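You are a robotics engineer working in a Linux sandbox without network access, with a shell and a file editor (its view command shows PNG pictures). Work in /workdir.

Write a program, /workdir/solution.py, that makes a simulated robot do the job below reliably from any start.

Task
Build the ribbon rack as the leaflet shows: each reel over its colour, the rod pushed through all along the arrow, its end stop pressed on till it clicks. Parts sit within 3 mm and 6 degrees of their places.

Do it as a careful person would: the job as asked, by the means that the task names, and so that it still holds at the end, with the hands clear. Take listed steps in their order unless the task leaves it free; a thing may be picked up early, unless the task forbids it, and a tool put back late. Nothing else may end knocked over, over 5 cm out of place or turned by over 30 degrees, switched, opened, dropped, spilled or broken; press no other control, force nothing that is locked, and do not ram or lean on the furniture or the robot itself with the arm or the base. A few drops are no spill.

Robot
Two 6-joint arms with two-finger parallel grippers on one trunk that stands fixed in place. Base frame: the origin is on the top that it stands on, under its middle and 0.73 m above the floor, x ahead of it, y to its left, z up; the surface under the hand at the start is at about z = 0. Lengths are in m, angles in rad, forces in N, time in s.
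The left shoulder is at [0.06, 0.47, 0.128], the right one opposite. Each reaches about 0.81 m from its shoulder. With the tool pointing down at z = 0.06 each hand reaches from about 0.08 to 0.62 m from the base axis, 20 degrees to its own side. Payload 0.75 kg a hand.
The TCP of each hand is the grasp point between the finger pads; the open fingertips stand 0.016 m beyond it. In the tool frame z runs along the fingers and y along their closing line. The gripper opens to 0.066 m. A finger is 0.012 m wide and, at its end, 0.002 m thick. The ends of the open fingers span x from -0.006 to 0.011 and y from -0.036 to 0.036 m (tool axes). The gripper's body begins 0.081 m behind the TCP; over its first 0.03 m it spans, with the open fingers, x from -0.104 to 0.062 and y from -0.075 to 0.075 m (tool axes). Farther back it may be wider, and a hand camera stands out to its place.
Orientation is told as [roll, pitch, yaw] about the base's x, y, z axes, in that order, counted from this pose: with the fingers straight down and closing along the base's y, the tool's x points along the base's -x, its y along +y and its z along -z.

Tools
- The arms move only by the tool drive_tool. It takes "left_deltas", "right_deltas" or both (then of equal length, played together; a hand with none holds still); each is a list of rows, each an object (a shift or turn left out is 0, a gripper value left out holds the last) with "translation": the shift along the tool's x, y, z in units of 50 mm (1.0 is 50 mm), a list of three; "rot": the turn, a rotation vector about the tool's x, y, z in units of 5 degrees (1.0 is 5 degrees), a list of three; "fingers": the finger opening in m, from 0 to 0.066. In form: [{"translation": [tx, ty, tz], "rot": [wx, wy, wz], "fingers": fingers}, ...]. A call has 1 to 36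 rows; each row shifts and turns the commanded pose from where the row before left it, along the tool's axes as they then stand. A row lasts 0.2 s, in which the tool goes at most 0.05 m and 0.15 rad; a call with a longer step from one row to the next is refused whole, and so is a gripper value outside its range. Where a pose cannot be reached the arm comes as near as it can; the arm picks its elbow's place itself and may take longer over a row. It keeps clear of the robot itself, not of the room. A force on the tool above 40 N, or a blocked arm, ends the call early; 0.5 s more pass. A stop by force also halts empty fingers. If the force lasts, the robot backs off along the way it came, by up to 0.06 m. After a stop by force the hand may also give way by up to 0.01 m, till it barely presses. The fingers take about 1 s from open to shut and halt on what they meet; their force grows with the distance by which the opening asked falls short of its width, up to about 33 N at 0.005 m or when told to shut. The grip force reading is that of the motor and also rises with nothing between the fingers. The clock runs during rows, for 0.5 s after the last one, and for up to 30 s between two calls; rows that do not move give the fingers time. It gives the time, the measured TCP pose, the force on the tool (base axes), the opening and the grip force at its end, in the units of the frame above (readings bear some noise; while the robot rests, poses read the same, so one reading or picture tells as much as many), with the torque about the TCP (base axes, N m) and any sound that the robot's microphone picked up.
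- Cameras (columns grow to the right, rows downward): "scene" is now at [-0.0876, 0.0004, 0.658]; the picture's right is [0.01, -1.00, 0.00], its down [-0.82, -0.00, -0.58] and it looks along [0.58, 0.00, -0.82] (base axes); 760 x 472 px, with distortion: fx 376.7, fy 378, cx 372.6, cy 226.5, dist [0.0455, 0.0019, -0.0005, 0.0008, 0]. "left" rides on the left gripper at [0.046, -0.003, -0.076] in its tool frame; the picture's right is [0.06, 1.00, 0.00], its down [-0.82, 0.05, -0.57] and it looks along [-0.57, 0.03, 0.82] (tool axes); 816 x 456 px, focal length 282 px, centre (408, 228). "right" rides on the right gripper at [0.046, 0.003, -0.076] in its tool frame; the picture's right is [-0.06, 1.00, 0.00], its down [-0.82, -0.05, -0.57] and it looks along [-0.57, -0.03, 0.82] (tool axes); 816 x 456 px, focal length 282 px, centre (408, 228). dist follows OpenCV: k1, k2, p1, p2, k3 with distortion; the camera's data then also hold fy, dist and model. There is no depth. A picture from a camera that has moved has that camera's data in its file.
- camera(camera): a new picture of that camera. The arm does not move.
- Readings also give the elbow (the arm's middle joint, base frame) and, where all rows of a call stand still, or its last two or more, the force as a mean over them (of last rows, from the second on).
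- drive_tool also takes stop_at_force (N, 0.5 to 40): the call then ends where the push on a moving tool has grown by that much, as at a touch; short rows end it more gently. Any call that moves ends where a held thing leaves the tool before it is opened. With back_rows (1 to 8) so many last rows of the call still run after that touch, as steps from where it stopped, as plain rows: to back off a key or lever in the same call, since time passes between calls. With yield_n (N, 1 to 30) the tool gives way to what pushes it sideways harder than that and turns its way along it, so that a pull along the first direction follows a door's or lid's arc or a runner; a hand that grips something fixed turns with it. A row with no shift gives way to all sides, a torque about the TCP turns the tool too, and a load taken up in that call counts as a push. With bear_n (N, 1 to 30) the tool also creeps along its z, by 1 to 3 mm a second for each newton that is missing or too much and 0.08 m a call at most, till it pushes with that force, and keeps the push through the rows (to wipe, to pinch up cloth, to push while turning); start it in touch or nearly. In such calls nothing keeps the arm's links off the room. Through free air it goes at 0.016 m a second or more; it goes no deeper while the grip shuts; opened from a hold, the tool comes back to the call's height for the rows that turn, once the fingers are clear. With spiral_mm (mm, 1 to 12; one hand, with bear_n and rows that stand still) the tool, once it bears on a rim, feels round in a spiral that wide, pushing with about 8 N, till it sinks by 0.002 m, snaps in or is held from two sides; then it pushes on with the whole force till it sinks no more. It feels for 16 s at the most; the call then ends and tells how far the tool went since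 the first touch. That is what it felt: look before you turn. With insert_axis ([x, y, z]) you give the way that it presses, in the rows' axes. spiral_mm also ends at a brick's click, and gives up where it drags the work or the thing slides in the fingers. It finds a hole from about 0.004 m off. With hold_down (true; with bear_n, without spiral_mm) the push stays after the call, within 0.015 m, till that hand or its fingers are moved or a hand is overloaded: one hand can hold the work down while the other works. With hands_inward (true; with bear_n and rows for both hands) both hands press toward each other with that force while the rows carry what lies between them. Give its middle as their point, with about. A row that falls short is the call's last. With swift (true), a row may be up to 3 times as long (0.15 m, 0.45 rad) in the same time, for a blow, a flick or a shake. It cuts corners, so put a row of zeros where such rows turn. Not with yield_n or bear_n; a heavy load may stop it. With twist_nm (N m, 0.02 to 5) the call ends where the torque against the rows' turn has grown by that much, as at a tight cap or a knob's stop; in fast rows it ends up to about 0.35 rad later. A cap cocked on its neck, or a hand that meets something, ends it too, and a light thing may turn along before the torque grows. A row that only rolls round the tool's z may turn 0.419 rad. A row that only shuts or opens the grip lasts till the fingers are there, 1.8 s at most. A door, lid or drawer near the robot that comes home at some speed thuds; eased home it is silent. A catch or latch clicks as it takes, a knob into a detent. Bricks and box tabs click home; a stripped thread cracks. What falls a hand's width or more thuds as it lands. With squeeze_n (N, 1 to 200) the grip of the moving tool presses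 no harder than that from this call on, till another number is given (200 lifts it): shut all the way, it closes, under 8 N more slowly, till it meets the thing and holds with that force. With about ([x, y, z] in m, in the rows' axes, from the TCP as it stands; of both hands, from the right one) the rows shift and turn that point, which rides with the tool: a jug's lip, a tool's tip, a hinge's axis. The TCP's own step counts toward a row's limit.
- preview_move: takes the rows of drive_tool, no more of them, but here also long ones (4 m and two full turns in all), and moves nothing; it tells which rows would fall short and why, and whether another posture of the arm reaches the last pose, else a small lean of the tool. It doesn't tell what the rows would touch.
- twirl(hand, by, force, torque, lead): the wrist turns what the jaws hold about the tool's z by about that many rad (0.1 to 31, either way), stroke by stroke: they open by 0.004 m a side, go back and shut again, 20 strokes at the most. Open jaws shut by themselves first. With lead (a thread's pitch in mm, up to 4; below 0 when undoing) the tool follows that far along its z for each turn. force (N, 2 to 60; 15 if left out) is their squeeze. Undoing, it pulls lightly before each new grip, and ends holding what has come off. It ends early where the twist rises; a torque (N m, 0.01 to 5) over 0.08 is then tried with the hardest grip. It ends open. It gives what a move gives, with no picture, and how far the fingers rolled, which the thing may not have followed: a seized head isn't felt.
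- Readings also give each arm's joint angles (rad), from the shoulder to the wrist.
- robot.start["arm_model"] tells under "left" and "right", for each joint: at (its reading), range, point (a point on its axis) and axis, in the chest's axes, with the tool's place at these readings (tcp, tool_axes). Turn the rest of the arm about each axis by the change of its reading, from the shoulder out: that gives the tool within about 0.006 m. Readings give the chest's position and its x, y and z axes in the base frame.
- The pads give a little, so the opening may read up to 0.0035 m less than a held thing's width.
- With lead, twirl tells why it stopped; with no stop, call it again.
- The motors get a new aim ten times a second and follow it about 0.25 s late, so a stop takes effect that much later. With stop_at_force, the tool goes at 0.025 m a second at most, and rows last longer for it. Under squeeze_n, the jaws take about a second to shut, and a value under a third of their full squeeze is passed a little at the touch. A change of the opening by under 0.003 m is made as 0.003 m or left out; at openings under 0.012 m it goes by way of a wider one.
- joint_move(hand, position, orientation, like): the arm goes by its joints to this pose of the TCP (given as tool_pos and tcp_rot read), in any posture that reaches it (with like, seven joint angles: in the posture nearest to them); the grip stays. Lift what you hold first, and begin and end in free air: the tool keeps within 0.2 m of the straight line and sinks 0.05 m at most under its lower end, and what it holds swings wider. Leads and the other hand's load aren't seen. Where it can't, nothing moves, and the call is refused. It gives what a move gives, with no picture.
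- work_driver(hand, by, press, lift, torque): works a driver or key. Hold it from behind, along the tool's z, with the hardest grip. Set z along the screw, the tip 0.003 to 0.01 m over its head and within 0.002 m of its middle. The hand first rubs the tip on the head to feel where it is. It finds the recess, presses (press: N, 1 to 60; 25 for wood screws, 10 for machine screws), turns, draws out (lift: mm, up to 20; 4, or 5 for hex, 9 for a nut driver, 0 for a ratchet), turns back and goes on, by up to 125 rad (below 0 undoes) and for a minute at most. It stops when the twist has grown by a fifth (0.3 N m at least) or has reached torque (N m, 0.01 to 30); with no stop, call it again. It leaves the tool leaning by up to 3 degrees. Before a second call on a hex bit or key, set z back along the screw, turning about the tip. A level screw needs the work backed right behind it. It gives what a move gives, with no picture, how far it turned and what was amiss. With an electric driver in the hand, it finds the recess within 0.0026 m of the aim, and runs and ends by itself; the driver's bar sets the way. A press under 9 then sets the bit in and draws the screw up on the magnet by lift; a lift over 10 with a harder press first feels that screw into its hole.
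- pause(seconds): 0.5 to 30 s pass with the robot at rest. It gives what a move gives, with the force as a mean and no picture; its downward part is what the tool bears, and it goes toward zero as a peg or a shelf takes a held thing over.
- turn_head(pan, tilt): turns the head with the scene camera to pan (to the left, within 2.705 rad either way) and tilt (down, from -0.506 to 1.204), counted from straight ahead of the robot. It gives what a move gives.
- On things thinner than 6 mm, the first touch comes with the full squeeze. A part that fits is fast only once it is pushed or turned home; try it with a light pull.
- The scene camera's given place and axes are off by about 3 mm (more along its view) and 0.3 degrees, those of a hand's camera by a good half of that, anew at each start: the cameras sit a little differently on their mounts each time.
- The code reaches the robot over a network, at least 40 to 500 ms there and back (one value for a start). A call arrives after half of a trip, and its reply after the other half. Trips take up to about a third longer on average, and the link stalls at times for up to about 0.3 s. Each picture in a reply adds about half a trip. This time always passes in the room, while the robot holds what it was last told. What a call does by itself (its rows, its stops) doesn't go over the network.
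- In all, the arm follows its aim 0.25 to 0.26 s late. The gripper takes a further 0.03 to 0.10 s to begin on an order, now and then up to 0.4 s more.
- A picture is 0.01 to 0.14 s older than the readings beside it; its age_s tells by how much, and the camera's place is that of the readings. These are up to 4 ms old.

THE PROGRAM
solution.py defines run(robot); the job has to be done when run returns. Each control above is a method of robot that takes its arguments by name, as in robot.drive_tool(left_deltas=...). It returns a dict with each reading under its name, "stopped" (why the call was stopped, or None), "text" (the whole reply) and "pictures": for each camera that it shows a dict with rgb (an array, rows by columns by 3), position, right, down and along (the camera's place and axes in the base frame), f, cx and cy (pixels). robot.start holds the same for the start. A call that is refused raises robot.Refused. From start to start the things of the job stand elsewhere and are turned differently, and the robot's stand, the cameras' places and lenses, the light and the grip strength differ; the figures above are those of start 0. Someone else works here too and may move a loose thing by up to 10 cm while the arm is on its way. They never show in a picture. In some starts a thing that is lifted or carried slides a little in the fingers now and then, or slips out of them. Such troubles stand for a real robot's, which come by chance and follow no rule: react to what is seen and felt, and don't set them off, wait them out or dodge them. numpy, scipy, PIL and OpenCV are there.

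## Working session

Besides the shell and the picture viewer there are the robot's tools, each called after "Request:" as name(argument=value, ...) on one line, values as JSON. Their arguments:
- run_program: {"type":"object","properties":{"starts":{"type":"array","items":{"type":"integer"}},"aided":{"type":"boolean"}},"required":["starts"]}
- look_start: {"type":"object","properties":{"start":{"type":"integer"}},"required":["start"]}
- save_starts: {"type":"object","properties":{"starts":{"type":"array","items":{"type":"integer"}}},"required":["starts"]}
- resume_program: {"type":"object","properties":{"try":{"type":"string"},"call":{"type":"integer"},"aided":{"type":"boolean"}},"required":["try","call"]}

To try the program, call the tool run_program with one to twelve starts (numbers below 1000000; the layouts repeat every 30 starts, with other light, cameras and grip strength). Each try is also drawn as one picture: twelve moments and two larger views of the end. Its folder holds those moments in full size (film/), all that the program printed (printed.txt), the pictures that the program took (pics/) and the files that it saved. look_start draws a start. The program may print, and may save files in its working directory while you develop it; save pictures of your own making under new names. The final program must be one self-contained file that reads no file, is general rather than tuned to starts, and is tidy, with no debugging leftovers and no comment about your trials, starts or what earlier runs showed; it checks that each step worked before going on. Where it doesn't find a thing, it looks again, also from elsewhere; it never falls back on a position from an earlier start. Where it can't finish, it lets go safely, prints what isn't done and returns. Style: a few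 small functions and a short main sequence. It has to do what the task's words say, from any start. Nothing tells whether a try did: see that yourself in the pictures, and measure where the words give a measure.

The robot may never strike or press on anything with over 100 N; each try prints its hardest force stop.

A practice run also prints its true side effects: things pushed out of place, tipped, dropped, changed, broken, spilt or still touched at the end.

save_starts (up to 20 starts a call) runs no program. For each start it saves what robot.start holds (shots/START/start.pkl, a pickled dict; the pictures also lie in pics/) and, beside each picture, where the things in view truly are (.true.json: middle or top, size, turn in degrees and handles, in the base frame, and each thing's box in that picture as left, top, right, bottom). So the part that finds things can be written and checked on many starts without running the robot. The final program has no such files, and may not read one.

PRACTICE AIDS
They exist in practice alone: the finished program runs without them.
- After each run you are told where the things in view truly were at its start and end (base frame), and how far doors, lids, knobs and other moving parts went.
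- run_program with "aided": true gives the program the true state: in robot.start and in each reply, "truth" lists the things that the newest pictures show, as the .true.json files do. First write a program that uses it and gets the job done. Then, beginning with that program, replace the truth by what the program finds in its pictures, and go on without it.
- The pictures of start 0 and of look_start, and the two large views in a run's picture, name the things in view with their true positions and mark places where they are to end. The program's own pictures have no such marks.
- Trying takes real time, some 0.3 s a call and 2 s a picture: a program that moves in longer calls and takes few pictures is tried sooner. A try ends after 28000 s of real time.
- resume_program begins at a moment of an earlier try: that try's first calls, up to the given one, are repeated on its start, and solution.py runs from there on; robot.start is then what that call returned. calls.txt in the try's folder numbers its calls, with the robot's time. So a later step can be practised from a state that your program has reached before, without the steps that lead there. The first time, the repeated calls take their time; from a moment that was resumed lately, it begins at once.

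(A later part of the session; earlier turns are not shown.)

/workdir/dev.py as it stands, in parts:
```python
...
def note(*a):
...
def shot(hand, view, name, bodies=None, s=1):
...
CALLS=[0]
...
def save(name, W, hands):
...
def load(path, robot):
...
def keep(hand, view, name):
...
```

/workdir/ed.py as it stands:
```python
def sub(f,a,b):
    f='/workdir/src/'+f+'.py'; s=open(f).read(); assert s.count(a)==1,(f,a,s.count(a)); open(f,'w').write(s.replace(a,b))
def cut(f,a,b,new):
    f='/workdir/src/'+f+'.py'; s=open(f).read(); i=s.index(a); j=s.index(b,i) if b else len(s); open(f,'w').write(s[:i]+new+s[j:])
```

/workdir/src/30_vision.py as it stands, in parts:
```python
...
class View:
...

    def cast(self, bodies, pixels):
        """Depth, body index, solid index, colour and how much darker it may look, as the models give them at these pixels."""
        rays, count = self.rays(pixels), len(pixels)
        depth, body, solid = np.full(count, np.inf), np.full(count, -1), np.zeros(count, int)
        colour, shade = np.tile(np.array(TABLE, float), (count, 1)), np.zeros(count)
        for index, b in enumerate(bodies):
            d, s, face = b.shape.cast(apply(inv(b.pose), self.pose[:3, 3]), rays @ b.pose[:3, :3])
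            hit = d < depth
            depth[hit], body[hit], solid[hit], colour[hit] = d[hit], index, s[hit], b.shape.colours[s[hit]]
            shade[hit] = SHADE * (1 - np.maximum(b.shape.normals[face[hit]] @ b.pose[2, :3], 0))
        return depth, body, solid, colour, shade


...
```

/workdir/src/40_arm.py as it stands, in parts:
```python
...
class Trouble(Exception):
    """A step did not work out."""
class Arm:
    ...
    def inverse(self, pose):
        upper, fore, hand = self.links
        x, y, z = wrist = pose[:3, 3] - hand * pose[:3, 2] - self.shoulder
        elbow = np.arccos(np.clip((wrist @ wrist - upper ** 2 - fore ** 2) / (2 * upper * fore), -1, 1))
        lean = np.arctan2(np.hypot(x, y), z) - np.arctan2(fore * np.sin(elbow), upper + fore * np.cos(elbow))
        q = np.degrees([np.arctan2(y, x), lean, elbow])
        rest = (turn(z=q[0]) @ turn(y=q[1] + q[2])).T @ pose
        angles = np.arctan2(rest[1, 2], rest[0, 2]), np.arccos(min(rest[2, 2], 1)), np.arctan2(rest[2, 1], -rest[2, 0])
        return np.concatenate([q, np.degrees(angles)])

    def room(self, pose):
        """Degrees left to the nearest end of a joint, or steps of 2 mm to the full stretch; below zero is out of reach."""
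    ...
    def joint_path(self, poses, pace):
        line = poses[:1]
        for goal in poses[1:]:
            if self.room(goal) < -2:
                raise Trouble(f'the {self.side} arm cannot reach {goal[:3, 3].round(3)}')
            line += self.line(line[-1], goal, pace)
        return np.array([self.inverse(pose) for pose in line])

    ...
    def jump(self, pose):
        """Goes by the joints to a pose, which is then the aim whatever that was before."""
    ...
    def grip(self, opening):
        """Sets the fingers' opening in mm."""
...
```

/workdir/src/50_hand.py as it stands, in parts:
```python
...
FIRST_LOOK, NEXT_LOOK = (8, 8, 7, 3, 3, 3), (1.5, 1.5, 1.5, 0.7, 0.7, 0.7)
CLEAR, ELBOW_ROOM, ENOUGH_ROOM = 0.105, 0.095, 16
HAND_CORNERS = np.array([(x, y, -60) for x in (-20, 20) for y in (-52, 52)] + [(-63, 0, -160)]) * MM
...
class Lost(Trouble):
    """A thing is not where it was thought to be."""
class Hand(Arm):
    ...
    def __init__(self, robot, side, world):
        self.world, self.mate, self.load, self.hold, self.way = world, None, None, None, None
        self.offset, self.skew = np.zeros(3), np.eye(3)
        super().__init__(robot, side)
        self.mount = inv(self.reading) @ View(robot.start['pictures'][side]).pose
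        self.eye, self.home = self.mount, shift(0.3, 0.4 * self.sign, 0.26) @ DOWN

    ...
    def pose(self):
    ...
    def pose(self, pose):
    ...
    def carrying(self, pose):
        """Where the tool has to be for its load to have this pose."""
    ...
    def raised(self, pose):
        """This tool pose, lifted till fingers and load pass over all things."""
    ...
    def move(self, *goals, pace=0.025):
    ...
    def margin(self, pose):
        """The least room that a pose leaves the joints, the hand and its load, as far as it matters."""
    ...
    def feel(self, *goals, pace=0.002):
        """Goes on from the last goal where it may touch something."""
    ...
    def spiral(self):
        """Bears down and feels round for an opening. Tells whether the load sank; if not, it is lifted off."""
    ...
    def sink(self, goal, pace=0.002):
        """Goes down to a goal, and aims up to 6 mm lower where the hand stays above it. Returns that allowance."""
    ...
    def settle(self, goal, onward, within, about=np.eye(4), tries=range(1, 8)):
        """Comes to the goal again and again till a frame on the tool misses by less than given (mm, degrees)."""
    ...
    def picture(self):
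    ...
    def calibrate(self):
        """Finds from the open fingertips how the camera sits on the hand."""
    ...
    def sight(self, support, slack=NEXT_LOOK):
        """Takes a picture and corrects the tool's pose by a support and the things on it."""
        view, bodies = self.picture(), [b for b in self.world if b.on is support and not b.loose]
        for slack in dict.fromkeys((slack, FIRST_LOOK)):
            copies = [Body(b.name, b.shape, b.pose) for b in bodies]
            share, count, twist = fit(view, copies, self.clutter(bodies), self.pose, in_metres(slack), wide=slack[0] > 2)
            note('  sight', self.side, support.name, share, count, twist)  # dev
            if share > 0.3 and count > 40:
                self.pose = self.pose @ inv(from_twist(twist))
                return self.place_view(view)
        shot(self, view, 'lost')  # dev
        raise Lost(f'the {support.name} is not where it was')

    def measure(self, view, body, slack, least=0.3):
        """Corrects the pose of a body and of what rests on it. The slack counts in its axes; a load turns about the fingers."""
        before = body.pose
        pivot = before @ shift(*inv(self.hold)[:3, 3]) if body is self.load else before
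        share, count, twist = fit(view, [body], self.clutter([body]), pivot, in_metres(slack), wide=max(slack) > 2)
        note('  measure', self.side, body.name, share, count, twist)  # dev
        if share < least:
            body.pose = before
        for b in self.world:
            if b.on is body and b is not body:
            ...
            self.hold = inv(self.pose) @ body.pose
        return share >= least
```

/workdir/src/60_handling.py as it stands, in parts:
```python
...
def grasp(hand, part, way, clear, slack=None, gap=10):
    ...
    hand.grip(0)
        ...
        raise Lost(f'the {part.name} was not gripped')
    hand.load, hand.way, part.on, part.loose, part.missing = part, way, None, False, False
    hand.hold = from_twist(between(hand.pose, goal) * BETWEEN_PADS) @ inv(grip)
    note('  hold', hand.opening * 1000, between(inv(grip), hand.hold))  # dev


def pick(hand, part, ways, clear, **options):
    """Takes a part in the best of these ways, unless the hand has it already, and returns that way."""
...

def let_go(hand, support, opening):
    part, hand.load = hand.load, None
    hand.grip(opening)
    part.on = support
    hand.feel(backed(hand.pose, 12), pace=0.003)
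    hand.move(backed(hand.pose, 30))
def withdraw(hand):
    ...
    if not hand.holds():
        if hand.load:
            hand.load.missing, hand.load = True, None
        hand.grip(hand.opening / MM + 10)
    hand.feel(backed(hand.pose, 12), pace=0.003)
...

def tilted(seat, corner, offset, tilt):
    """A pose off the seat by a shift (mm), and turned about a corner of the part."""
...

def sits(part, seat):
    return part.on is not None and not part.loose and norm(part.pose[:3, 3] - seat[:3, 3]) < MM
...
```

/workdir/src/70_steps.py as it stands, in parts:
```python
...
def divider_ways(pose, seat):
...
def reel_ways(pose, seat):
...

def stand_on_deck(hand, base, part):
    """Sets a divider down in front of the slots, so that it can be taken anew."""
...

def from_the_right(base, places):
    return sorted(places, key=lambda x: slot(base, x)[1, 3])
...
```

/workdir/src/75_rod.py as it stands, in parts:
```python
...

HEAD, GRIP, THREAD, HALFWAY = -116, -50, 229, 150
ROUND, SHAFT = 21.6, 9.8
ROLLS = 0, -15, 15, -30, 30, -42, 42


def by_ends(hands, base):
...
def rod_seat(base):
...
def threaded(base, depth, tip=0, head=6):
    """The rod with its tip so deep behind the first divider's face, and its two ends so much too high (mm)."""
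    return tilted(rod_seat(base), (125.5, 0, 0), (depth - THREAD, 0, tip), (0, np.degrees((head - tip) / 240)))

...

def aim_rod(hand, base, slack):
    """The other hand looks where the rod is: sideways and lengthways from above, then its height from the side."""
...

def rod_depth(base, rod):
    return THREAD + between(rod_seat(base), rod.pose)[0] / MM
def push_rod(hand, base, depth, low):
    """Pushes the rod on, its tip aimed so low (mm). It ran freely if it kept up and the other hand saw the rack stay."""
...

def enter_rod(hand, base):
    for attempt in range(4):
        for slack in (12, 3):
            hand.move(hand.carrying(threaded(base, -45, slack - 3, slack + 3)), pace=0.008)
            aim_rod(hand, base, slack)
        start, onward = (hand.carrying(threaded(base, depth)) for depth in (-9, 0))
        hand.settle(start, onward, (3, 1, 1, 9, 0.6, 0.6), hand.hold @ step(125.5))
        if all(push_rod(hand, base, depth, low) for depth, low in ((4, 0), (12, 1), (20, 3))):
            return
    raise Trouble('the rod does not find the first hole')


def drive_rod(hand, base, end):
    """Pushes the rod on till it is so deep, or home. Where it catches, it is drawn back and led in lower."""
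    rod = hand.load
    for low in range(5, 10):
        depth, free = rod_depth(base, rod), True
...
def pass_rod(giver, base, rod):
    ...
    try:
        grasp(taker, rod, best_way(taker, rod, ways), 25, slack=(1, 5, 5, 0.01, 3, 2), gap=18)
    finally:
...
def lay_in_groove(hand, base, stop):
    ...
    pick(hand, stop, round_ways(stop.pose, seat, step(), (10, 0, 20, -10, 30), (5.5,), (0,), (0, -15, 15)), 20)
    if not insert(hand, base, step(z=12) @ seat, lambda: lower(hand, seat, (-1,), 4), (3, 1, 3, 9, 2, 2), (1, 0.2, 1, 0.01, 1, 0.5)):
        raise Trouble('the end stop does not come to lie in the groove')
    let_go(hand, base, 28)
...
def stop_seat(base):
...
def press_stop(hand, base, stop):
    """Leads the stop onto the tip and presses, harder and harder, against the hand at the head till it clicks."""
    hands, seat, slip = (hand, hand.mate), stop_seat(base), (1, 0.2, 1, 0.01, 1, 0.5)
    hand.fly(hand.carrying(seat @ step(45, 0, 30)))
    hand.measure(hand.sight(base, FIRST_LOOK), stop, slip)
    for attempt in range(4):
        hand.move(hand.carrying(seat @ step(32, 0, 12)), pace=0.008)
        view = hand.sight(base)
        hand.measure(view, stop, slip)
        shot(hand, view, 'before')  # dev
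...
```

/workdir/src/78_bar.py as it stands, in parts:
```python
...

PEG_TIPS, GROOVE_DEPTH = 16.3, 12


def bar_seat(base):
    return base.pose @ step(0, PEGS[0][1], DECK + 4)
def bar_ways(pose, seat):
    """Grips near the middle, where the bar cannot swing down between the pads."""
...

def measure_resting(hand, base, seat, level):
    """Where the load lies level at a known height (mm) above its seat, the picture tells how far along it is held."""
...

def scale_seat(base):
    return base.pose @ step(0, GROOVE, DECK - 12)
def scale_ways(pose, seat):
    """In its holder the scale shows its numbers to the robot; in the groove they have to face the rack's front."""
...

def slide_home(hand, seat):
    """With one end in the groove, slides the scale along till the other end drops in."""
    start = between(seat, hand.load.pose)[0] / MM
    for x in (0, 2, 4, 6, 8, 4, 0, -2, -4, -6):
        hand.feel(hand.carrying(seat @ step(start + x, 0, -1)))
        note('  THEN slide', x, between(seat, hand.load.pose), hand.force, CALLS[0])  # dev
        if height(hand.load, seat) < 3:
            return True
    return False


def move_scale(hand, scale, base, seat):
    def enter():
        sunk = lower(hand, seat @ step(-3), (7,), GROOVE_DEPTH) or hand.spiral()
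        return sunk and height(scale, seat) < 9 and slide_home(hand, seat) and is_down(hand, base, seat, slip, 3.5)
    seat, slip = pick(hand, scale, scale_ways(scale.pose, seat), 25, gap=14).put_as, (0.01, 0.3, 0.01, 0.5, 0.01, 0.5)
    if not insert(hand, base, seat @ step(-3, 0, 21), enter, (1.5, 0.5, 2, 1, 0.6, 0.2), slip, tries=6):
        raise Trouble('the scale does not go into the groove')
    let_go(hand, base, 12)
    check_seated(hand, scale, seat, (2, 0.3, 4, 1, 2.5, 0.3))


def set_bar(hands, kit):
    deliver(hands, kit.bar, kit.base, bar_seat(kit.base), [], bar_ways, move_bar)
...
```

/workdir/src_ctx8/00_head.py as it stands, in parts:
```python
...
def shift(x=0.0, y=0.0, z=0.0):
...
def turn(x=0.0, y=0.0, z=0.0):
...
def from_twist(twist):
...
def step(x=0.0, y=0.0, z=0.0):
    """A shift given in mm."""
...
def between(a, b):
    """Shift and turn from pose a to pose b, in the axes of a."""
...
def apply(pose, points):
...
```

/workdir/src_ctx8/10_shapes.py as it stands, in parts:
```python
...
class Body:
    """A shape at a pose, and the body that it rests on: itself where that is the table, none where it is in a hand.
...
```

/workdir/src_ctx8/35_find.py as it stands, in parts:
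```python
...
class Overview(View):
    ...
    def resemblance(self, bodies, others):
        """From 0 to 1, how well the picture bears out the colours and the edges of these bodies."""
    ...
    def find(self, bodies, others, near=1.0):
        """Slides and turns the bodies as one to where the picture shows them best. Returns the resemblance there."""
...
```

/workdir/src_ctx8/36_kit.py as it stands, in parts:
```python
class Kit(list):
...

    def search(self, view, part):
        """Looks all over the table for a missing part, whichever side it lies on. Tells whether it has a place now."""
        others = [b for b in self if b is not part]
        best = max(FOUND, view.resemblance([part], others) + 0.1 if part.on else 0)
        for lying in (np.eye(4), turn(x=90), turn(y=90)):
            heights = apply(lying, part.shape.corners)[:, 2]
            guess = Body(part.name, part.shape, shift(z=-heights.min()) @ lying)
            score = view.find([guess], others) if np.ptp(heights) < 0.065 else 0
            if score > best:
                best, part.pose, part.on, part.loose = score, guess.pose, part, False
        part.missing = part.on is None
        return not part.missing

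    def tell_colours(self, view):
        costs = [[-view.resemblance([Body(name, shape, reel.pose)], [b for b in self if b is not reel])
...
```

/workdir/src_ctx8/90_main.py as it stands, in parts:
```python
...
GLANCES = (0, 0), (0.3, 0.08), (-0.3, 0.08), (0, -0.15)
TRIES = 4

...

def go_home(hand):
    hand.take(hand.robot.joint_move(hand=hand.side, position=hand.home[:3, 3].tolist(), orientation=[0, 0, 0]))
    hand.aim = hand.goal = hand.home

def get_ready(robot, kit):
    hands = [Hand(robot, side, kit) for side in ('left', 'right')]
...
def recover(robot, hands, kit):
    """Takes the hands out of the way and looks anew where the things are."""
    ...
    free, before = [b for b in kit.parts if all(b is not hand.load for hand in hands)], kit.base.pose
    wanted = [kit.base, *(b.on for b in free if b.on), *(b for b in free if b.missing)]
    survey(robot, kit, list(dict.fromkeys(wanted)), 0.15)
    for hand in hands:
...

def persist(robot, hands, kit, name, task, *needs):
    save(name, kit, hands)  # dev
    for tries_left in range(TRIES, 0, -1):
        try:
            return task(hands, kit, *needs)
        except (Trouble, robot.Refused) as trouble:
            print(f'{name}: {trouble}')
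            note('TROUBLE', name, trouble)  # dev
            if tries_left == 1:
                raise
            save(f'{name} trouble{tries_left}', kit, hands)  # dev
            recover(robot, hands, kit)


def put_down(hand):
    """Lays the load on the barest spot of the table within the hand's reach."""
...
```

```bash
cd /workdir; for r in 64 66 74; do python3 tq.py 053_start$r | grep -E "START divider|WAY" | awk '/WAY/{n=0;next} {n++; if(n<=2)print}' | cut -c1-150; done
```

```text
 START divider 0 [-0.5 -0.3 -1.6 -0.1 0.1 0.1] 37    T(-100 16 62) yaw 1 tilt 1 [0.031, 0.093]
 START divider 1 [0.2 -0.8 0.2 -0.2 -0.0 -0.0] 52    T(-100 17 64) yaw 0 tilt 1 [0.033, 0.094]
 START divider 0 [-0.5 -0.5 0.5 0.1 0.1 -0.2] 92    T(99 16 57) yaw -1 tilt 1 [0.026, 0.088]
 START divider 1 [-0.3 -0.3 -1.2 -0.2 0.1 0.3] 107    T(100 17 56) yaw 0 tilt 0 [0.025, 0.086]
 START divider 0 [0.6 -0.6 -0.7 -0.0 -0.2 -0.1] 192    T(101 17 53) yaw -1 tilt 2 [0.022, 0.085]
 START divider 1 [-0.3 -0.2 0.1 0.2 0.1 -0.1] 207    T(100 17 54) yaw -1 tilt 0 [0.024, 0.085]
 START divider 0 [-0.1 0.3 -0.5 0.1 -0.0 -0.0] 283    T(100 17 62) yaw -1 tilt 0 [0.031, 0.092]
 START divider 1 [0.4 -0.8 -0.7 -0.1 0.1 0.1] 300    T(100 18 61) yaw 1 tilt 1 [0.031, 0.092]
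 START divider 0 [0.5 0.6 0.7 0.1 0.1 0.3] 347    T(-100 17 64) yaw 1 tilt 1 [0.033, 0.094]
 START divider 1 [-0.4 0.1 -0.0 0.2 0.1 -0.1] 358    T(-100 16 63) yaw 0 tilt 1 [0.032, 0.094]
 START divider 0 [-0.6 -0.5 -0.2 0.1 -0.1 0.1] 403    T(59 17 62) yaw 0 tilt 0 [0.031, 0.092]
 START divider 1 [-0.7 0.0 -0.5 -0.1 0.0 -0.1] 414    T(59 17 61) yaw 0 tilt 3 [0.03, 0.093]
 START divider 0 [-0.2 0.2 0.0 0.1 -0.1 -0.1] 489    T(60 19 58) yaw 0 tilt 2 [0.027, 0.09]
 START divider 1 [0.1 -0.9 -0.2 -0.1 -0.1 0.0] 500    T(60 18 59) yaw 0 tilt 2 [0.027, 0.09]
 START divider 0 [-0.4 -0.0 -0.9 -0.2 -0.1 0.1] 573    T(60 18 62) yaw 1 tilt 1 [0.031, 0.093]
 START divider 1 [0.4 0.1 -1.3 -0.3 -0.1 0.1] 586    T(61 18 61) yaw 0 tilt 1 [0.03, 0.092]
 START divider 0 [0.3 0.1 0.6 0.1 0.1 0.0] 618    T(60 19 41) yaw 0 tilt 0 [0.01, 0.071]
 START divider 1 [0.3 -0.2 1.1 0.2 -0.2 -0.1] 631    T(60 19 41) yaw 0 tilt 0 [0.01, 0.071]
 START divider 0 [0.1 0.2 -1.4 -0.3 -0.0 -0.0] 665    T(20 18 60) yaw 0 tilt 1 [0.029, 0.091]
 START divider 1 [0.3 0.7 -0.3 0.2 -0.2 -0.0] 676    T(20 18 62) yaw 0 tilt 1 [0.031, 0.093]
 START divider 0 [-1.1 0.6 2.3 0.3 0.0 -0.0] 761    T(19 18 65) yaw 0 tilt 1 [0.034, 0.096]
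 START divider 1 [-0.4 -0.3 0.5 0.1 -0.0 0.1] 772    T(20 16 63) yaw 0 tilt 2 [0.032, 0.094]
 START divider 0 [0.2 -0.0 1.1 0.0 -0.1 0.2] 806    T(20 17 41) yaw 0 tilt 0 [0.01, 0.071]
 START divider 1 [0.2 -0.3 0.6 -0.1 0.0 0.1] 821    T(20 17 41) yaw 0 tilt 0 [0.01, 0.071]
 START divider 0 [-0.7 -0.3 -0.3 0.0 0.3 0.1] 866    T(19 19 41) yaw 0 tilt 0 [0.01, 0.071]
 START divider 1 [-0.4 -0.1 -2.0 -0.1 -0.1 -0.2] 877    T(19 19 41) yaw 0 tilt 0 [0.01, 0.071]
 START divider 0 [0.0 -0.3 -1.0 -0.2 -0.1 0.2] 32    T(-60 18 58) yaw 1 tilt 1 [0.027, 0.089]
 START divider 1 [-0.1 0.1 0.0 -0.1 0.0 0.0] 43    T(-60 19 59) yaw 1 tilt 1 [0.028, 0.09]
 START divider 0 [-0.2 0.3 -0.2 0.0 -0.2 -0.0] 122    T(101 18 62) yaw 0 tilt 1 [0.032, 0.093]
 START divider 1 [-0.3 0.4 1.5 0.1 0.2 -0.1] 133    T(101 18 65) yaw 0 tilt 1 [0.034, 0.096]
 START divider 0 [-0.1 0.1 -1.1 -0.1 0.1 0.1] 171    T(-60 18 62) yaw 1 tilt 1 [0.031, 0.093]
 START divider 1 [-0.3 0.5 0.5 0.2 -0.1 -0.1] 182    T(-60 18 64) yaw 1 tilt 1 [0.033, 0.095]
 START divider 0 [-0.5 -0.8 -1.1 -0.2 -0.0 -0.1] 243    T(59 17 62) yaw 0 tilt 1 [0.031, 0.093]
 START divider 1 [-0.5 0.2 0.4 -0.1 -0.1 0.2] 254    T(59 18 63) yaw 0 tilt 0 [0.033, 0.094]
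 START divider 0 [-0.7 -0.4 -1.9 -0.1 0.2 0.1] 295    T(60 18 41) yaw 0 tilt 0 [0.01, 0.071]
 START divider 1 [0.1 -0.5 0.1 0.1 -0.1 0.2] 312    T(-60 17 58) yaw 1 tilt 1 [0.027, 0.089]
 START divider 0 [-0.3 -0.3 0.7 0.1 -0.1 0.0] 389    T(19 17 63) yaw 1 tilt 1 [0.033, 0.094]
 START divider 1 [0.1 -0.7 -0.2 0.0 -0.1 -0.0] 400    T(20 18 63) yaw 0 tilt 1 [0.032, 0.093]
 START divider 0 [0.1 0.6 -0.8 0.2 0.1 -0.2] 435    T(20 18 41) yaw 0 tilt 0 [0.01, 0.071]
 START divider 1 [-0.1 -0.8 1.6 -0.2 0.0 0.1] 448    T(20 18 41) yaw 0 tilt 0 [0.01, 0.071]
 START divider 0 [-0.1 0.6 1.2 -0.1 0.2 0.1] 521    T(20 18 41) yaw 0 tilt 0 [0.01, 0.071]
 START divider 1 [-0.2 -0.1 0.8 -0.1 0.1 0.0] 530    T(20 18 41) yaw 0 tilt 0 [0.01, 0.071]
 START divider 0 [-0.4 -0.4 1.8 0.1 0.4 0.1] 37    T(61 18 65) yaw 0 tilt 1 [0.035, 0.096]
 START divider 1 [0.1 -0.7 0.3 0.1 -0.0 0.4] 50    T(60 17 63) yaw 0 tilt 1 [0.033, 0.094]
 START divider 0 [0.4 -0.7 -0.2 -0.2 0.3 -0.2] 84    T(-100 18 58) yaw 0 tilt 1 [0.027, 0.089]
 START divider 1 [-0.1 -0.6 -0.7 -0.2 -0.1 0.3] 95    T(-99 19 58) yaw 0 tilt 2 [0.026, 0.089]
 START divider 0 [-0.2 -0.1 -0.6 0.1 -0.1 0.2] 169    T(-100 18 62) yaw 0 tilt 0 [0.031, 0.092]
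 START divider 1 [0.2 -0.0 -1.5 0.1 -0.1 -0.1] 180    T(-100 18 61) yaw 0 tilt 0 [0.03, 0.091]
 START divider 0 [-0.6 0.1 1.0 -0.0 0.3 -0.1] 216    T(60 18 59) yaw 0 tilt 2 [0.028, 0.09]
 START divider 1 [-0.6 -0.9 1.1 -0.1 -0.0 -0.1] 231    T(60 18 60) yaw 0 tilt 1 [0.029, 0.091]
 START divider 0 [0.5 -0.5 -1.1 -0.3 -0.0 0.2] 264    T(-59 19 62) yaw 0 tilt 2 [0.031, 0.093]
 START divider 1 [-0.2 0.4 0.1 0.1 -0.0 0.1] 277    T(-59 19 62) yaw 0 tilt 2 [0.031, 0.094]
 START divider 0 [0.1 0.3 -0.5 0.0 -0.3 0.3] 316    T(-59 18 41) yaw 0 tilt 0 [0.01, 0.071]
 START divider 1 [0.6 -0.1 -0.6 -0.0 0.2 -0.2] 327    T(-59 18 41) yaw 0 tilt 0 [0.01, 0.071]
 START divider 0 [-0.7 -0.2 -1.1 -0.1 0.2 0.0] 363    T(-20 19 62) yaw 0 tilt 2 [0.03, 0.093]
 START divider 1 [0.4 -0.6 1.2 -0.4 -0.1 0.1] 374    T(-19 19 64) yaw 0 tilt 3 [0.032, 0.095]
 START divider 0 [0.1 -0.1 -0.7 0.3 0.1 -0.1] 410    T(20 17 60) yaw 0 tilt 2 [0.029, 0.092]
 START divider 1 [-0.0 -0.3 -0.9 -0.0 0.1 -0.1] 419    T(-20 19 41) yaw 0 tilt 0 [0.01, 0.071]
```

```bash
cd /workdir; cp -r src src_ctx9; cat > e.py <<'EOF'
from ed import *
# ---- arm: never aim beyond the full stretch
sub('40_arm', "/ (2 * upper * fore), -1, 1))", "/ (2 * upper * fore), -1, 0.975))")
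sub('40_arm', "if self.room(goal) < -2:", "if self.room(goal) < -8:")
# ---- view
sub('30_vision', """    def cast(self, bodies, pixels):""", """    def without(self, other):
        \"\"\"Takes out what another picture from the same place shows too.\"\"\"
        self.rgb = (self.rgb + 10) / (other.rgb + 10) * 140 - 10
        return self

    def cast(self, bodies, pixels):""")
# ---- hand
sub('50_hand', "self.world, self.mate, self.load, self.hold, self.way = world, None, None, None, None",
    "self.world, self.mate = world, None\n        self.load = self.hold = self.way = self.source = None")
sub('50_hand', "def measure(self, view, body, slack, least=0.3):", "def measure(self, view, body, slack):")
sub('50_hand', "if share < least:", "if share < SEEN:")
sub('50_hand', "return share >= least", "return share >= SEEN")
sub('50_hand', "if share > 0.3 and count > 40:", "if share > SEEN and count > 40:")
sub('50_hand', "CLEAR, ELBOW_ROOM, ENOUGH_ROOM = 0.105, 0.095, 16", "SEEN, CLEAR, ELBOW_ROOM, ENOUGH_ROOM = 0.3, 0.105, 0.095, 16")
# ---- handling
sub('60_handling', "    hand.load, hand.way, part.on, part.loose, part.missing = part, way, None, False, False\n",
    "    hand.load, hand.way, hand.source = part, way._replace(taken_as=part.pose), part.on\n    part.on, part.loose, part.missing = None, False, False\n")
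sub('60_handling', "def pick(hand, part, ways, clear, **options):", "def pick(hand, part, ways, clear, gap=10):")
sub('60_handling', "clear, **options)", "clear, gap=gap)")
sub('60_handling', """        if hand.load:
            hand.load.missing, hand.load = True, None
""", """        part, hand.load = hand.load, None
        if part:
            part.pose, part.on, part.loose, part.missing = hand.way.taken_as, hand.source, True, True
""")
cut('60_handling', "def tilted(", "def sits(", '''def on_deck(base, pose, x, y):
    """This upright pose, shifted to stand at a place (mm) on the deck."""
    return shift(*apply(base.pose, np.array([x, y, DECK]) * MM) - pose[:3, 3]) @ pose


def height(part, seat):
    return (part.pose[2, 3] - seat[2, 3]) / MM


def approach(hand, base, pose, slip):
    """Carries the load to 25 mm above a pose and looks how it is held; it may have slid by about the slip."""
    hand.fly(hand.carrying(step(z=25) @ pose))
    hand.measure(hand.sight(base, FIRST_LOOK), hand.load, slip)


def lower(hand, seat, z):
    """Lowers the load to a height above its seat (mm). Tells whether it got there without being held up."""
    hand.feel(hand.carrying(step(z=z) @ seat))
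    note('  DOWN', z, between(seat, hand.load.pose), hand.force, CALLS[0])  # dev
    return height(hand.load, seat) < z + 3


def insert(hand, base, start, enter, within, slip, tries=5):
    """Lines the load up at a start right above its place, and calls enter till that tells that it went in."""
    part = hand.load
    for attempt in range(tries):
        hand.move(hand.carrying(step(z=4) @ start), pace=0.008)
        view = hand.sight(base)
        hand.measure(view, part, slip)
        shot(hand, view, 'above')  # dev
        hand.settle(hand.carrying(start), hand.carrying(step(z=-10) @ start), within, hand.hold)
        note(' START', part.name, attempt, between(start, part.pose), CALLS[0])  # dev
        if enter():
            note(' INSERT ok', part.name, attempt)  # dev
            return True
        note(' INSERT failed', part.name, attempt)  # dev
        hand.feel(step(z=max(-height(part, start), 2)) @ hand.pose, pace=0.004)
    return False


def is_down(hand, base, seat, slip, short):
    """Looks whether the load has got to less than so much (mm) above its seat."""
    view = hand.sight(base)
    hand.measure(view, hand.load, slip)
    shot(hand, view, 'in')  # dev
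    note('  THEN', between(seat, hand.load.pose), CALLS[0])  # dev
    return height(hand.load, seat) < short


def check_seated(hand, part, seat, slack, look=NEXT_LOOK):
    part.pose, part.loose = seat, True
    view = hand.sight(part.on, look)
    seen = hand.measure(view, part, slack)
    misses = apply(part.pose - seat, part.shape.corners)
    note(' SEATED', part.name, seen, between(seat, part.pose), CALLS[0])  # dev
    shot(hand, view, 'seated')  # dev
    if not seen or norm(misses.mean(0)) > 3 * MM or abs(misses[:, 2]).max() > 4.5 * MM:
        raise Trouble(f'the {part.name} does not sit right')
    part.pose, part.loose = seat, False


''')
# ---- dividers and reels
cut('70_steps', "def stand_on_deck(", "def from_the_right(", '''def stand_on_deck(hand, base, seat):
    """Sets a divider down in front of the slots, so that it can be taken anew."""
    part, spots = hand.load, [on_deck(base, seat, x, -33) for x in CRADLES.values()]
    spot = max(spots, key=lambda spot: min(hand.margin(hand.carrying(spot)), 8) - norm(spot - seat))
    hand.fly(hand.carrying(step(z=20) @ spot))
    hand.sink(hand.carrying(step(z=-2) @ spot))
    let_go(hand, base, hand.way.width + 12)
    part.pose, part.loose = spot, True


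def move_divider(hand, part, base, seat):
    def enter():
        return lower(hand, seat, 7) and (lower(hand, seat, 0.5) | is_down(hand, base, seat, slip, 4.5))
    way = pick(hand, part, divider_ways(part.pose, seat), 45, gap=12)
    seat, slip = way.put_as, (1, 0.5, 3, 1, 0.5, 0.5)
    approach(hand, base, step(z=22) @ seat, slip)
    if not insert(hand, base, step(z=22) @ seat, enter, (0.6, 0.7, 2.5, 1, 1, 0.5), slip):
        stand_on_deck(hand, base, seat)
        raise Trouble('the divider does not go in')
    let_go(hand, base, way.width + 12)
    check_seated(hand, part, seat, (1, 0.3, 2, 1, 1, 1))


def move_reel(hand, part, base, seat):
    def enter():
        lower(hand, seat, 3.5)
        return is_down(hand, base, seat, slip, 16)
    seat, slip = pick(hand, part, reel_ways(part.pose, seat), 15).put_as, (1, 0.5, 2.5, 0.01, 0.5, 0.5)
    approach(hand, base, step(z=52) @ seat, slip)
    if not insert(hand, base, step(z=52) @ seat, enter, (0.7, 2, 3, 9, 1, 1), slip):
        raise Trouble(f'the {part.name} does not go in')
    let_go(hand, base, 32)
    check_seated(hand, part, seat, (1, 0.3, 2, 0.01, 1, 1))


''')
# ---- bar and scale
cut('78_bar', "def measure_resting(", "def scale_seat(", '''def square_up(hand, base, spot, slip):
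    """Rests the load on a spot of the deck. Level there at a known height, it shows how far along it is held."""
    part = hand.load
    approach(hand, base, spot, slip)
    lower(hand, spot, -7)
    view = hand.sight(base)
    part.pose = spot @ from_twist(between(spot, part.pose) * (1, 1, 0, 1, 0, 1))
    keep(hand, view, 'square%d' % CALLS[0])  # dev
    hand.measure(view, part, (3, 0.3, 0.01, 0.3, 0.01, 0.5))
    shot(hand, view, 'resting')  # dev
    note('  THEN resting', between(spot, part.pose), CALLS[0])  # dev
    hand.feel(step(z=33) @ hand.pose, pace=0.004)


def check_from_aside(hand, part, seat, slack):
    """Looks at a long part from its side, where its height shows."""
    lookouts = [hand.raised(shift(*part.on.pose[:3, 1] * y) @ hand.pose) for y in (-0.09, -0.06, 0.09)]
    hand.fly(max(lookouts, key=lambda pose: min(hand.margin(pose), 5)))
    check_seated(hand, part, seat, slack, FIRST_LOOK)


def move_bar(hand, bar, base, seat):
    def enter():
        return all(lower(hand, seat, z) or hand.spiral() for z in (9, 1)) and is_down(hand, base, seat, slip, 4)
    seat, slip = pick(hand, bar, bar_ways(bar.pose, seat), 20).put_as, (0.01, 0.3, 0.01, 0.3, 1.5, 0.5)
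    square_up(hand, base, on_deck(base, seat, 0, GROOVE), slip)
    if not insert(hand, base, step(z=25) @ seat, enter, (0.8, 0.6, 2, 2, 0.6, 0.2), slip):
        raise Trouble('the guide bar does not go onto the pegs')
    let_go(hand, base, 22)
    check_from_aside(hand, bar, seat, (0.5, 0.5, 5, 0.3, 2, 0.3))


''')
cut('78_bar', "def slide_home(", "def set_bar(", '''def slide_home(hand, seat):
    """With one end in the groove, slides the scale along till the other end drops in."""
    way = -np.sign(between(seat, hand.load.pose)[0])
    for x in (0, 3, 6, 9, 3, -3, -6, -9):
        if lower(hand, seat @ step(way * x), -1) or height(hand.load, seat) < 3:
            return True
    return False


def move_scale(hand, scale, base, seat):
    def enter():
        return (lower(hand, seat, 6.5) or hand.spiral()) and height(scale, seat) < 9.5 and slide_home(hand, seat)
    seat, slip = pick(hand, scale, scale_ways(scale.pose, seat), 25, gap=14).put_as, (0.01, 0.3, 0.01, 0.5, 0.01, 0.5)
    square_up(hand, base, on_deck(base, seat, 0, GROOVE + 5.5), slip)
    if not insert(hand, base, step(z=21) @ seat, enter, (1, 0.5, 2, 1, 0.6, 0.2), slip):
        raise Trouble('the scale does not go into the groove')
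    let_go(hand, base, 12)
    check_from_aside(hand, scale, seat, (2, 0.3, 5, 1, 2.5, 0.3))


''')
sub('78_bar', "PEG_TIPS, GROOVE_DEPTH = 16.3, 12\n\n\n", "")
# ---- rod
sub('75_rod', "    return tilted(rod_seat(base), (125.5, 0, 0), (depth - THREAD, 0, tip), (0, np.degrees((head - tip) / 240)))",
    "    return rod_seat(base) @ step(TIP + depth - THREAD, 0, tip) @ turn(y=np.degrees((head - tip) / 240)) @ step(-TIP)")
sub('75_rod', "HEAD, GRIP, THREAD, HALFWAY = -116, -50, 229, 150", "HEAD, GRIP, TIP, THREAD, HALFWAY = -116, -50, 125.5, 229, 150")
cut('75_rod', "def aim_rod(", "def rod_depth(", '''def spot_rod(hand, bare, slack):
    """The other hand finds the rod by how its picture differs from a bare one."""
    view = hand.mate.picture().without(bare)
    seen = hand.mate.measure(view, hand.load, slack)
    shot(hand.mate, view, 'rod', [hand.load])  # dev
    if not seen:
        raise Lost(f'the rod is not seen in the {hand.side} hand')
    hand.pose = hand.carrying(hand.load.pose)


def aim_rod(hand, base, slack):
    """Looks where the rod is: sideways and lengthways from above, then its height from the side."""
    mate, fixed, near = hand.mate, 0.01, threaded(base, -45, slack - 3, slack + 3)
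    slacks = (7, slack, fixed, fixed, fixed, slack / 4), (fixed, fixed, slack, fixed, slack / 4, fixed)
    mate.grip(66)
    for lookout, free in zip(lookouts(mate, base), slacks):
        hand.move(hand.carrying(step(20, 0, 20) @ near), pace=0.008)
        mate.fly(lookout)
        bare = mate.sight(base, FIRST_LOOK)
        hand.move(hand.carrying(near), pace=0.008)
        spot_rod(hand, bare, free)
    return bare


''')
cut('75_rod', "def enter_rod(", "def drive_rod(", '''def enter_rod(hand, base):
    for attempt in range(4):
        aim_rod(hand, base, 12)
        bare = aim_rod(hand, base, 3)
        start, onward = (hand.carrying(threaded(base, depth)) for depth in (-9, 0))
        hand.settle(start, onward, (3, 1, 1, 9, 0.6, 0.6), hand.hold @ step(TIP))
        if all(push_rod(hand, base, depth, low) for depth, low in ((4, 0), (12, 1), (20, 3))):
            spot_rod(hand, bare, (0.01, 0.01, 6, 0.01, 1.5, 0.01))
            note(' ENTRY', between(threaded(base, 20) @ step(TIP - 20), hand.load.pose @ step(TIP - 20)), CALLS[0])  # dev
            if abs(apply(hand.load.pose, (0.1, 0, 0))[2] - rod_seat(base)[2, 3]) < 7 * MM:
                return
        hand.feel(hand.carrying(threaded(base, -30)), pace=0.004)
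    raise Trouble('the rod does not find the first hole')


''')
sub('75_rod', "slack=(1, 5, 5, 0.01, 3, 2), gap=18", "slack=(1, 5, 3, 0.01, 0.01, 2), gap=18")
sub('75_rod', """    if not insert(hand, base, step(z=12) @ seat, lambda: lower(hand, seat, (-1,), 4), (3, 1, 3, 9, 2, 2), (1, 0.2, 1, 0.01, 1, 0.5)):
""", """    approach(hand, base, step(z=12) @ seat, STOP_SLIP)
    if not insert(hand, base, step(z=12) @ seat, lambda: lower(hand, seat, 0), (3, 1, 3, 9, 2, 2), STOP_SLIP):
""")
sub('75_rod', "ROLLS = 0, -15, 15, -30, 30, -42, 42\n", "ROLLS = 0, -15, 15, -30, 30, -42, 42\nSTOP_SLIP = 1, 0.2, 2.5, 0.01, 1, 0.5\n")
sub('75_rod', """    hands, seat, slip = (hand, hand.mate), stop_seat(base), (1, 0.2, 1, 0.01, 1, 0.5)
    hand.fly(hand.carrying(seat @ step(45, 0, 30)))
    hand.measure(hand.sight(base, FIRST_LOOK), stop, slip)
""", """    hands, seat = (hand, hand.mate), stop_seat(base)
    approach(hand, base, seat @ step(45, 0, 5), STOP_SLIP)
""")
sub('75_rod', "hand.measure(view, stop, slip)", "hand.measure(view, stop, STOP_SLIP)")
# ---- main
cut('90_main', "def go_home(", "def get_ready(", "")
sub('90_main', "        go_home(hand)\n        hand.calibrate()", "        hand.jump(hand.home)\n        hand.calibrate()")
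sub('90_main', "            go_home(hand)\n", "            hand.jump(hand.home)\n")
cut('90_main', "def persist(", "def put_down(", '''def persist(robot, hands, kit, name, task, *needs):
    save(name, kit, hands)  # dev
    for attempt in range(TRIES):
        try:
            if attempt:
                save(f'{name} trouble{attempt}', kit, hands)  # dev
                recover(robot, hands, kit)
            return task(hands, kit, *needs)
        except (Trouble, robot.Refused) as trouble:
            print(f'{name}: {trouble}')
            note('TROUBLE', name, trouble)  # dev
    raise Trouble(f'gave up after {TRIES} attempts')


''')
sub('90_main', "TRIES = 4", "TRIES = 5")
EOF
python3 e.py; grep -n "like=" src/*; cat dry.py | head -60
```

```text
src/40_arm.py:147:                                        like=self.reply[self.side + '_joint angles']))
from dev import *
import dev, os
from t12 import truth
OUT=[]
dev.note=lambda *a: OUT.append(a)
dev.shot=dev.save=lambda *a,**k: None
dev.SAG=dev.SAG*0; dev.PLAY=dev.PLAY*0
Arm.play_out=dev._play
class Fake:
    class Refused(Exception): pass
    def __init__(s, start): s.start=start; s.r={k:v for k,v in start.items()}; s.r['stopped']=None; s.r['text']=''; s.hands={}; s.worst={}; s.rows=0; s.info={}
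    def put(s, side, P):
        s.r[side+'_tool_pos']=P[:3,3].tolist(); s.r[side+'_tcp_rot']=Rotation.from_matrix(P[:3,:3]@DOWN[:3,:3].T).as_euler('xyz').tolist()
    def joint_move(s, hand, position, orientation): s.put(hand, shift(*position)@DOWN); return dict(s.r)
    def preview_move(s, **k): return {'text':''}
    def low(s,k,v,info=''):
        if v<s.worst.get(k,99): s.worst[k]=v; s.info[(id(s.worst),k)]=info
    def drive_tool(s, **k):
        s.r['heard']='click' if len(k)>1 else None
        for side in ('left','right'):
            h=s.hands[side]; P=tool_of(s.r,side)
            for row in k.get(side+'_deltas',[]):
                s.rows+=1
                if 'fingers' in row:
                    if row['fingers']>0: s.r[side+'_gripper_width']=row['fingers']
                    else: s.r[side+'_gripper_width']=(WIDTH[0]-1)*MM
                if 'rot' in row:
                    assert norm(row['translation'])<=1 and norm(row['rot'])*5<=8.59, row
                    P=P@from_twist(np.r_[np.array(row['translation'])*.05, np.array(row['rot'])*5])
                    pts=apply(P,HAND_BULK); s.low('room',h.room(P),'%s q%s z%.0f'%(side[0],h.inverse(P).round().astype(int).tolist(),P[2,3]/MM)); s.low('self',h.clearance(apply(P,HAND_CORNERS))); s.low('elbow',95-h.sign*(h.elbow(P)-h.shoulder)[1]/MM,side[0])
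                    if h.load: pts=np.vstack([pts,apply(P,np.linspace(0,apply(h.hold,h.load.shape.corners[::5]),8).reshape(-1,3))])
                    s.low('free',h.world.free_space(pts)/MM)
                    body=apply(P,HAND_BULK[HAND_BULK[:,2]<0])
                    d,n=min((b.distance(body),b.name) for b in h.world if b is not h.world.leaflet and b is not h.load and norm(b.pose[:3,3]-P[:3,3])<.25 or b is h.world.base); s.low('body',d/MM,'%s %s lean%.0f z%.0f'%(side[0],n,np.degrees(np.arccos(min(-P[2,2],1))),P[2,3]/MM))
                    m=apply(tool_of(s.r,h.mate.side),HAND_BULK); s.low('mate',norm(m[:,None]-apply(P,HAND_BULK),axis=2).min()/MM)
            s.put(side,P)
        return dict(s.r)
WIDTH=[0]
_grasp=dev.grasp
def grasp(hand,part,way,*a,**k): WIDTH[0]=way.width; _grasp(hand,part,way,*a,**k)
dev.grasp=grasp
Hand.sight=lambda self,*a,**k: None
Hand.measure=lambda self,*a,**k: True
Hand.picture=lambda self: None
def world(s):
    st=pickle.load(open(f'shots/{s}/start.pkl','rb')); T=things({'truth':truth(s)})
    K=Kit(); W=true_world({'truth':truth(s)})
    for b,n in ((K.base,'base'),(K.bar,'bar'),(K.dividers[0].on,'divider tray'),(K.rod.on,'rod tray'),(K.scale.on,'scale tray'),(K.reels[0].on,'reel tray')):
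        move_bodies(K.split(b)[0],np.eye(4),to_twist(W[n].pose))
    for r,n in zip(K.reels,RIBBONS): r.name,r.shape,r.pose=n,REELS[n],W[n].pose
    ok=K.locate(Overview(st['pictures']['scene']),K.leaflet)
    return st,K
if __name__=='__main__':
  for s in map(int,sys.argv[1:]):
    try: st,K=world(s)
    except KeyError as e: print(s,'no truth',e); continue
    R=Fake(st); hands=[Hand(R,side,K) for side in ('left','right')]; hands[0].mate,hands[1].mate=hands[::-1]; R.hands={h.side:h for h in hands}
    for h in hands: go_home(h)
    groups={}; t0=time.time()
    S=steps(K)
```

```bash
cd /workdir; cat > e.py <<'EOF'
from ed import *
cut('60_handling', "def is_down(", "def check_seated(", '''def set_down(hand, base, seat, z, slip, short):
    """Lowers the load the last of the way, and looks whether it has got to less than so much (mm) above its seat."""
    lower(hand, seat, z)
    view = hand.sight(base)
    hand.measure(view, hand.load, slip)
    shot(hand, view, 'in')  # dev
    note('  THEN', between(seat, hand.load.pose), CALLS[0])  # dev
    return height(hand.load, seat) < short


''')
sub('70_steps', "(lower(hand, seat, 0.5) | is_down(hand, base, seat, slip, 4.5))", "set_down(hand, base, seat, 0.5, slip, 4.5)")
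sub('70_steps', """        lower(hand, seat, 3.5)
        return is_down(hand, base, seat, slip, 16)
""", """        return set_down(hand, base, seat, 3.5, slip, 16)
""")
sub('78_bar', "is_down(hand, base, seat, slip, 4)", "set_down(hand, base, seat, -1, slip, 4)")
cut('78_bar', "    for x in (0, 3, 6, 9, 3, -3, -6, -9):", "def move_scale(", '''    return any(lower(hand, seat @ step(way * x), 0) for x in (0, 3, 6, 9, 3, -3, -6, -9))


''')
cut('36_kit', "    def search(", "    def tell_colours(", '''    def search(self, view, part):
        """Looks for a missing part where it was last, and all over the table, whichever side it lies on."""
        others = [b for b in self if b is not part]
        best = max(FOUND, view.resemblance([part], others) + 0.15)
        for lying in (np.eye(4), turn(x=90), turn(y=90)):
            heights = apply(lying, part.shape.corners)[:, 2]
            guess = Body(part.name, part.shape, shift(z=-heights.min()) @ lying)
            score = view.find([guess], others) if np.ptp(heights) < 0.065 else 0
            if score > best:
                best, part.pose, part.on, part.loose = score, guess.pose, part, False
        part.missing = best <= FOUND
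        return not part.missing

''')
sub('90_main', """    wanted = [kit.base, *(b.on for b in free if b.on), *(b for b in free if b.missing)]
""", """    wanted = [kit.base, *(b if b.missing else b.on for b in free)]
""")
EOF
python3 e.py; sed -i 's/def joint_move(s, hand, position, orientation)/def joint_move(s, hand, position, orientation, like=None)/; s/go_home(h)/h.jump(h.home)/; s/^dev.shot=dev.save=/dev.keep=dev.shot=dev.save=/; s/^Hand.picture=lambda self: None/class V:\n    def without(s,o): return s\nHand.picture=lambda self: V()/' dry.py; sed -n 60,90p dry.py; time python3 dry.py 4 12 14 21 2>&1 | tail -40
```

```text
    for h in hands: h.jump(h.home)
    groups={}; t0=time.time()
    S=steps(K)
    if os.environ.get('LAST'): S=S[-2:]
    for name,task,*needs in S:
        R.worst=groups.setdefault('div' if 'divider' in name else 'reel' if 'reel' in name else name.split()[0][:5],{})
        try: task(hands,K,*needs)
        except Trouble as e: print(s,name,'TROUBLE',e); break
    R.worst=groups.setdefault('end',{}); finish(R,hands)
    lim=dict(room=5,self=3,free=20,body=12,mate=40,elbow=20)
    print(s,'leaf %.2f %.2f %.0f wall %.2f %.2f'%(*K.leaflet.pose[:2,3],heading(K.leaflet.pose),*K.sides),'rows',R.rows,'|',' '.join(f'{g}:'+','.join(f'{k}={v:.0f}({R.info[(id(w),k)]})' for k,v in w.items() if v<lim[k]) for g,w in groups.items() if any(v<lim[k] for k,v in w.items())),'| fly',sum(a[0]=='  FLY' for a in OUT),'%.0fs'%(time.time()-t0),flush=True)
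    if os.environ.get('V'):
        for a in OUT:
            if a[0] in ('  FLY',' WAY','PLAN'): print(*[round(x,1) if isinstance(x,float) else x for x in a])
    OUT.clear()
4 leaf 0.53 -0.06 -91 wall -0.66 0.55 rows 3794 | guide:free=19() | fly 0 21s
12 leaf 0.51 -0.10 -92 wall -0.66 0.55 rows 3984 | threa:room=3(r q[49, 17, 69, 10, 120, 68] z263),body=11(r scale lean47 z37),mate=40() | fly 0 24s
14 leaf 0.42 -0.12 -91 wall -0.64 0.55 rows 4737 | threa:mate=34() | fly 2 27s
21 leaf 0.47 -0.19 -79 wall -0.65 0.55 rows 3838 |  | fly 0 28s
real	1m43.468s
user	1m43.095s
sys	0m0.542s
```

```bash
cd /workdir; cat > solution.py <<'EOF'
import sys; sys.path.insert(0,'/workdir')
import dev
from dev import *
_insert=dev.insert
def insert(hand, base, start, enter, within, slip, tries=5):
    n=[{'guide bar':3,'scale':3}.get(hand.load.name,1)]
    def again():
        ok=enter(); note(' TRIAL', hand.load.name, bool(ok)); n[0]-=1
        return ok and n[0]<=0
    return _insert(hand, base, start, again, within, slip, tries+n[0]-1)
dev.insert=insert
_run=run
def run(robot):
    _run(robot); robot.camera(camera='scene')
EOF
```

```text
(no output)
```

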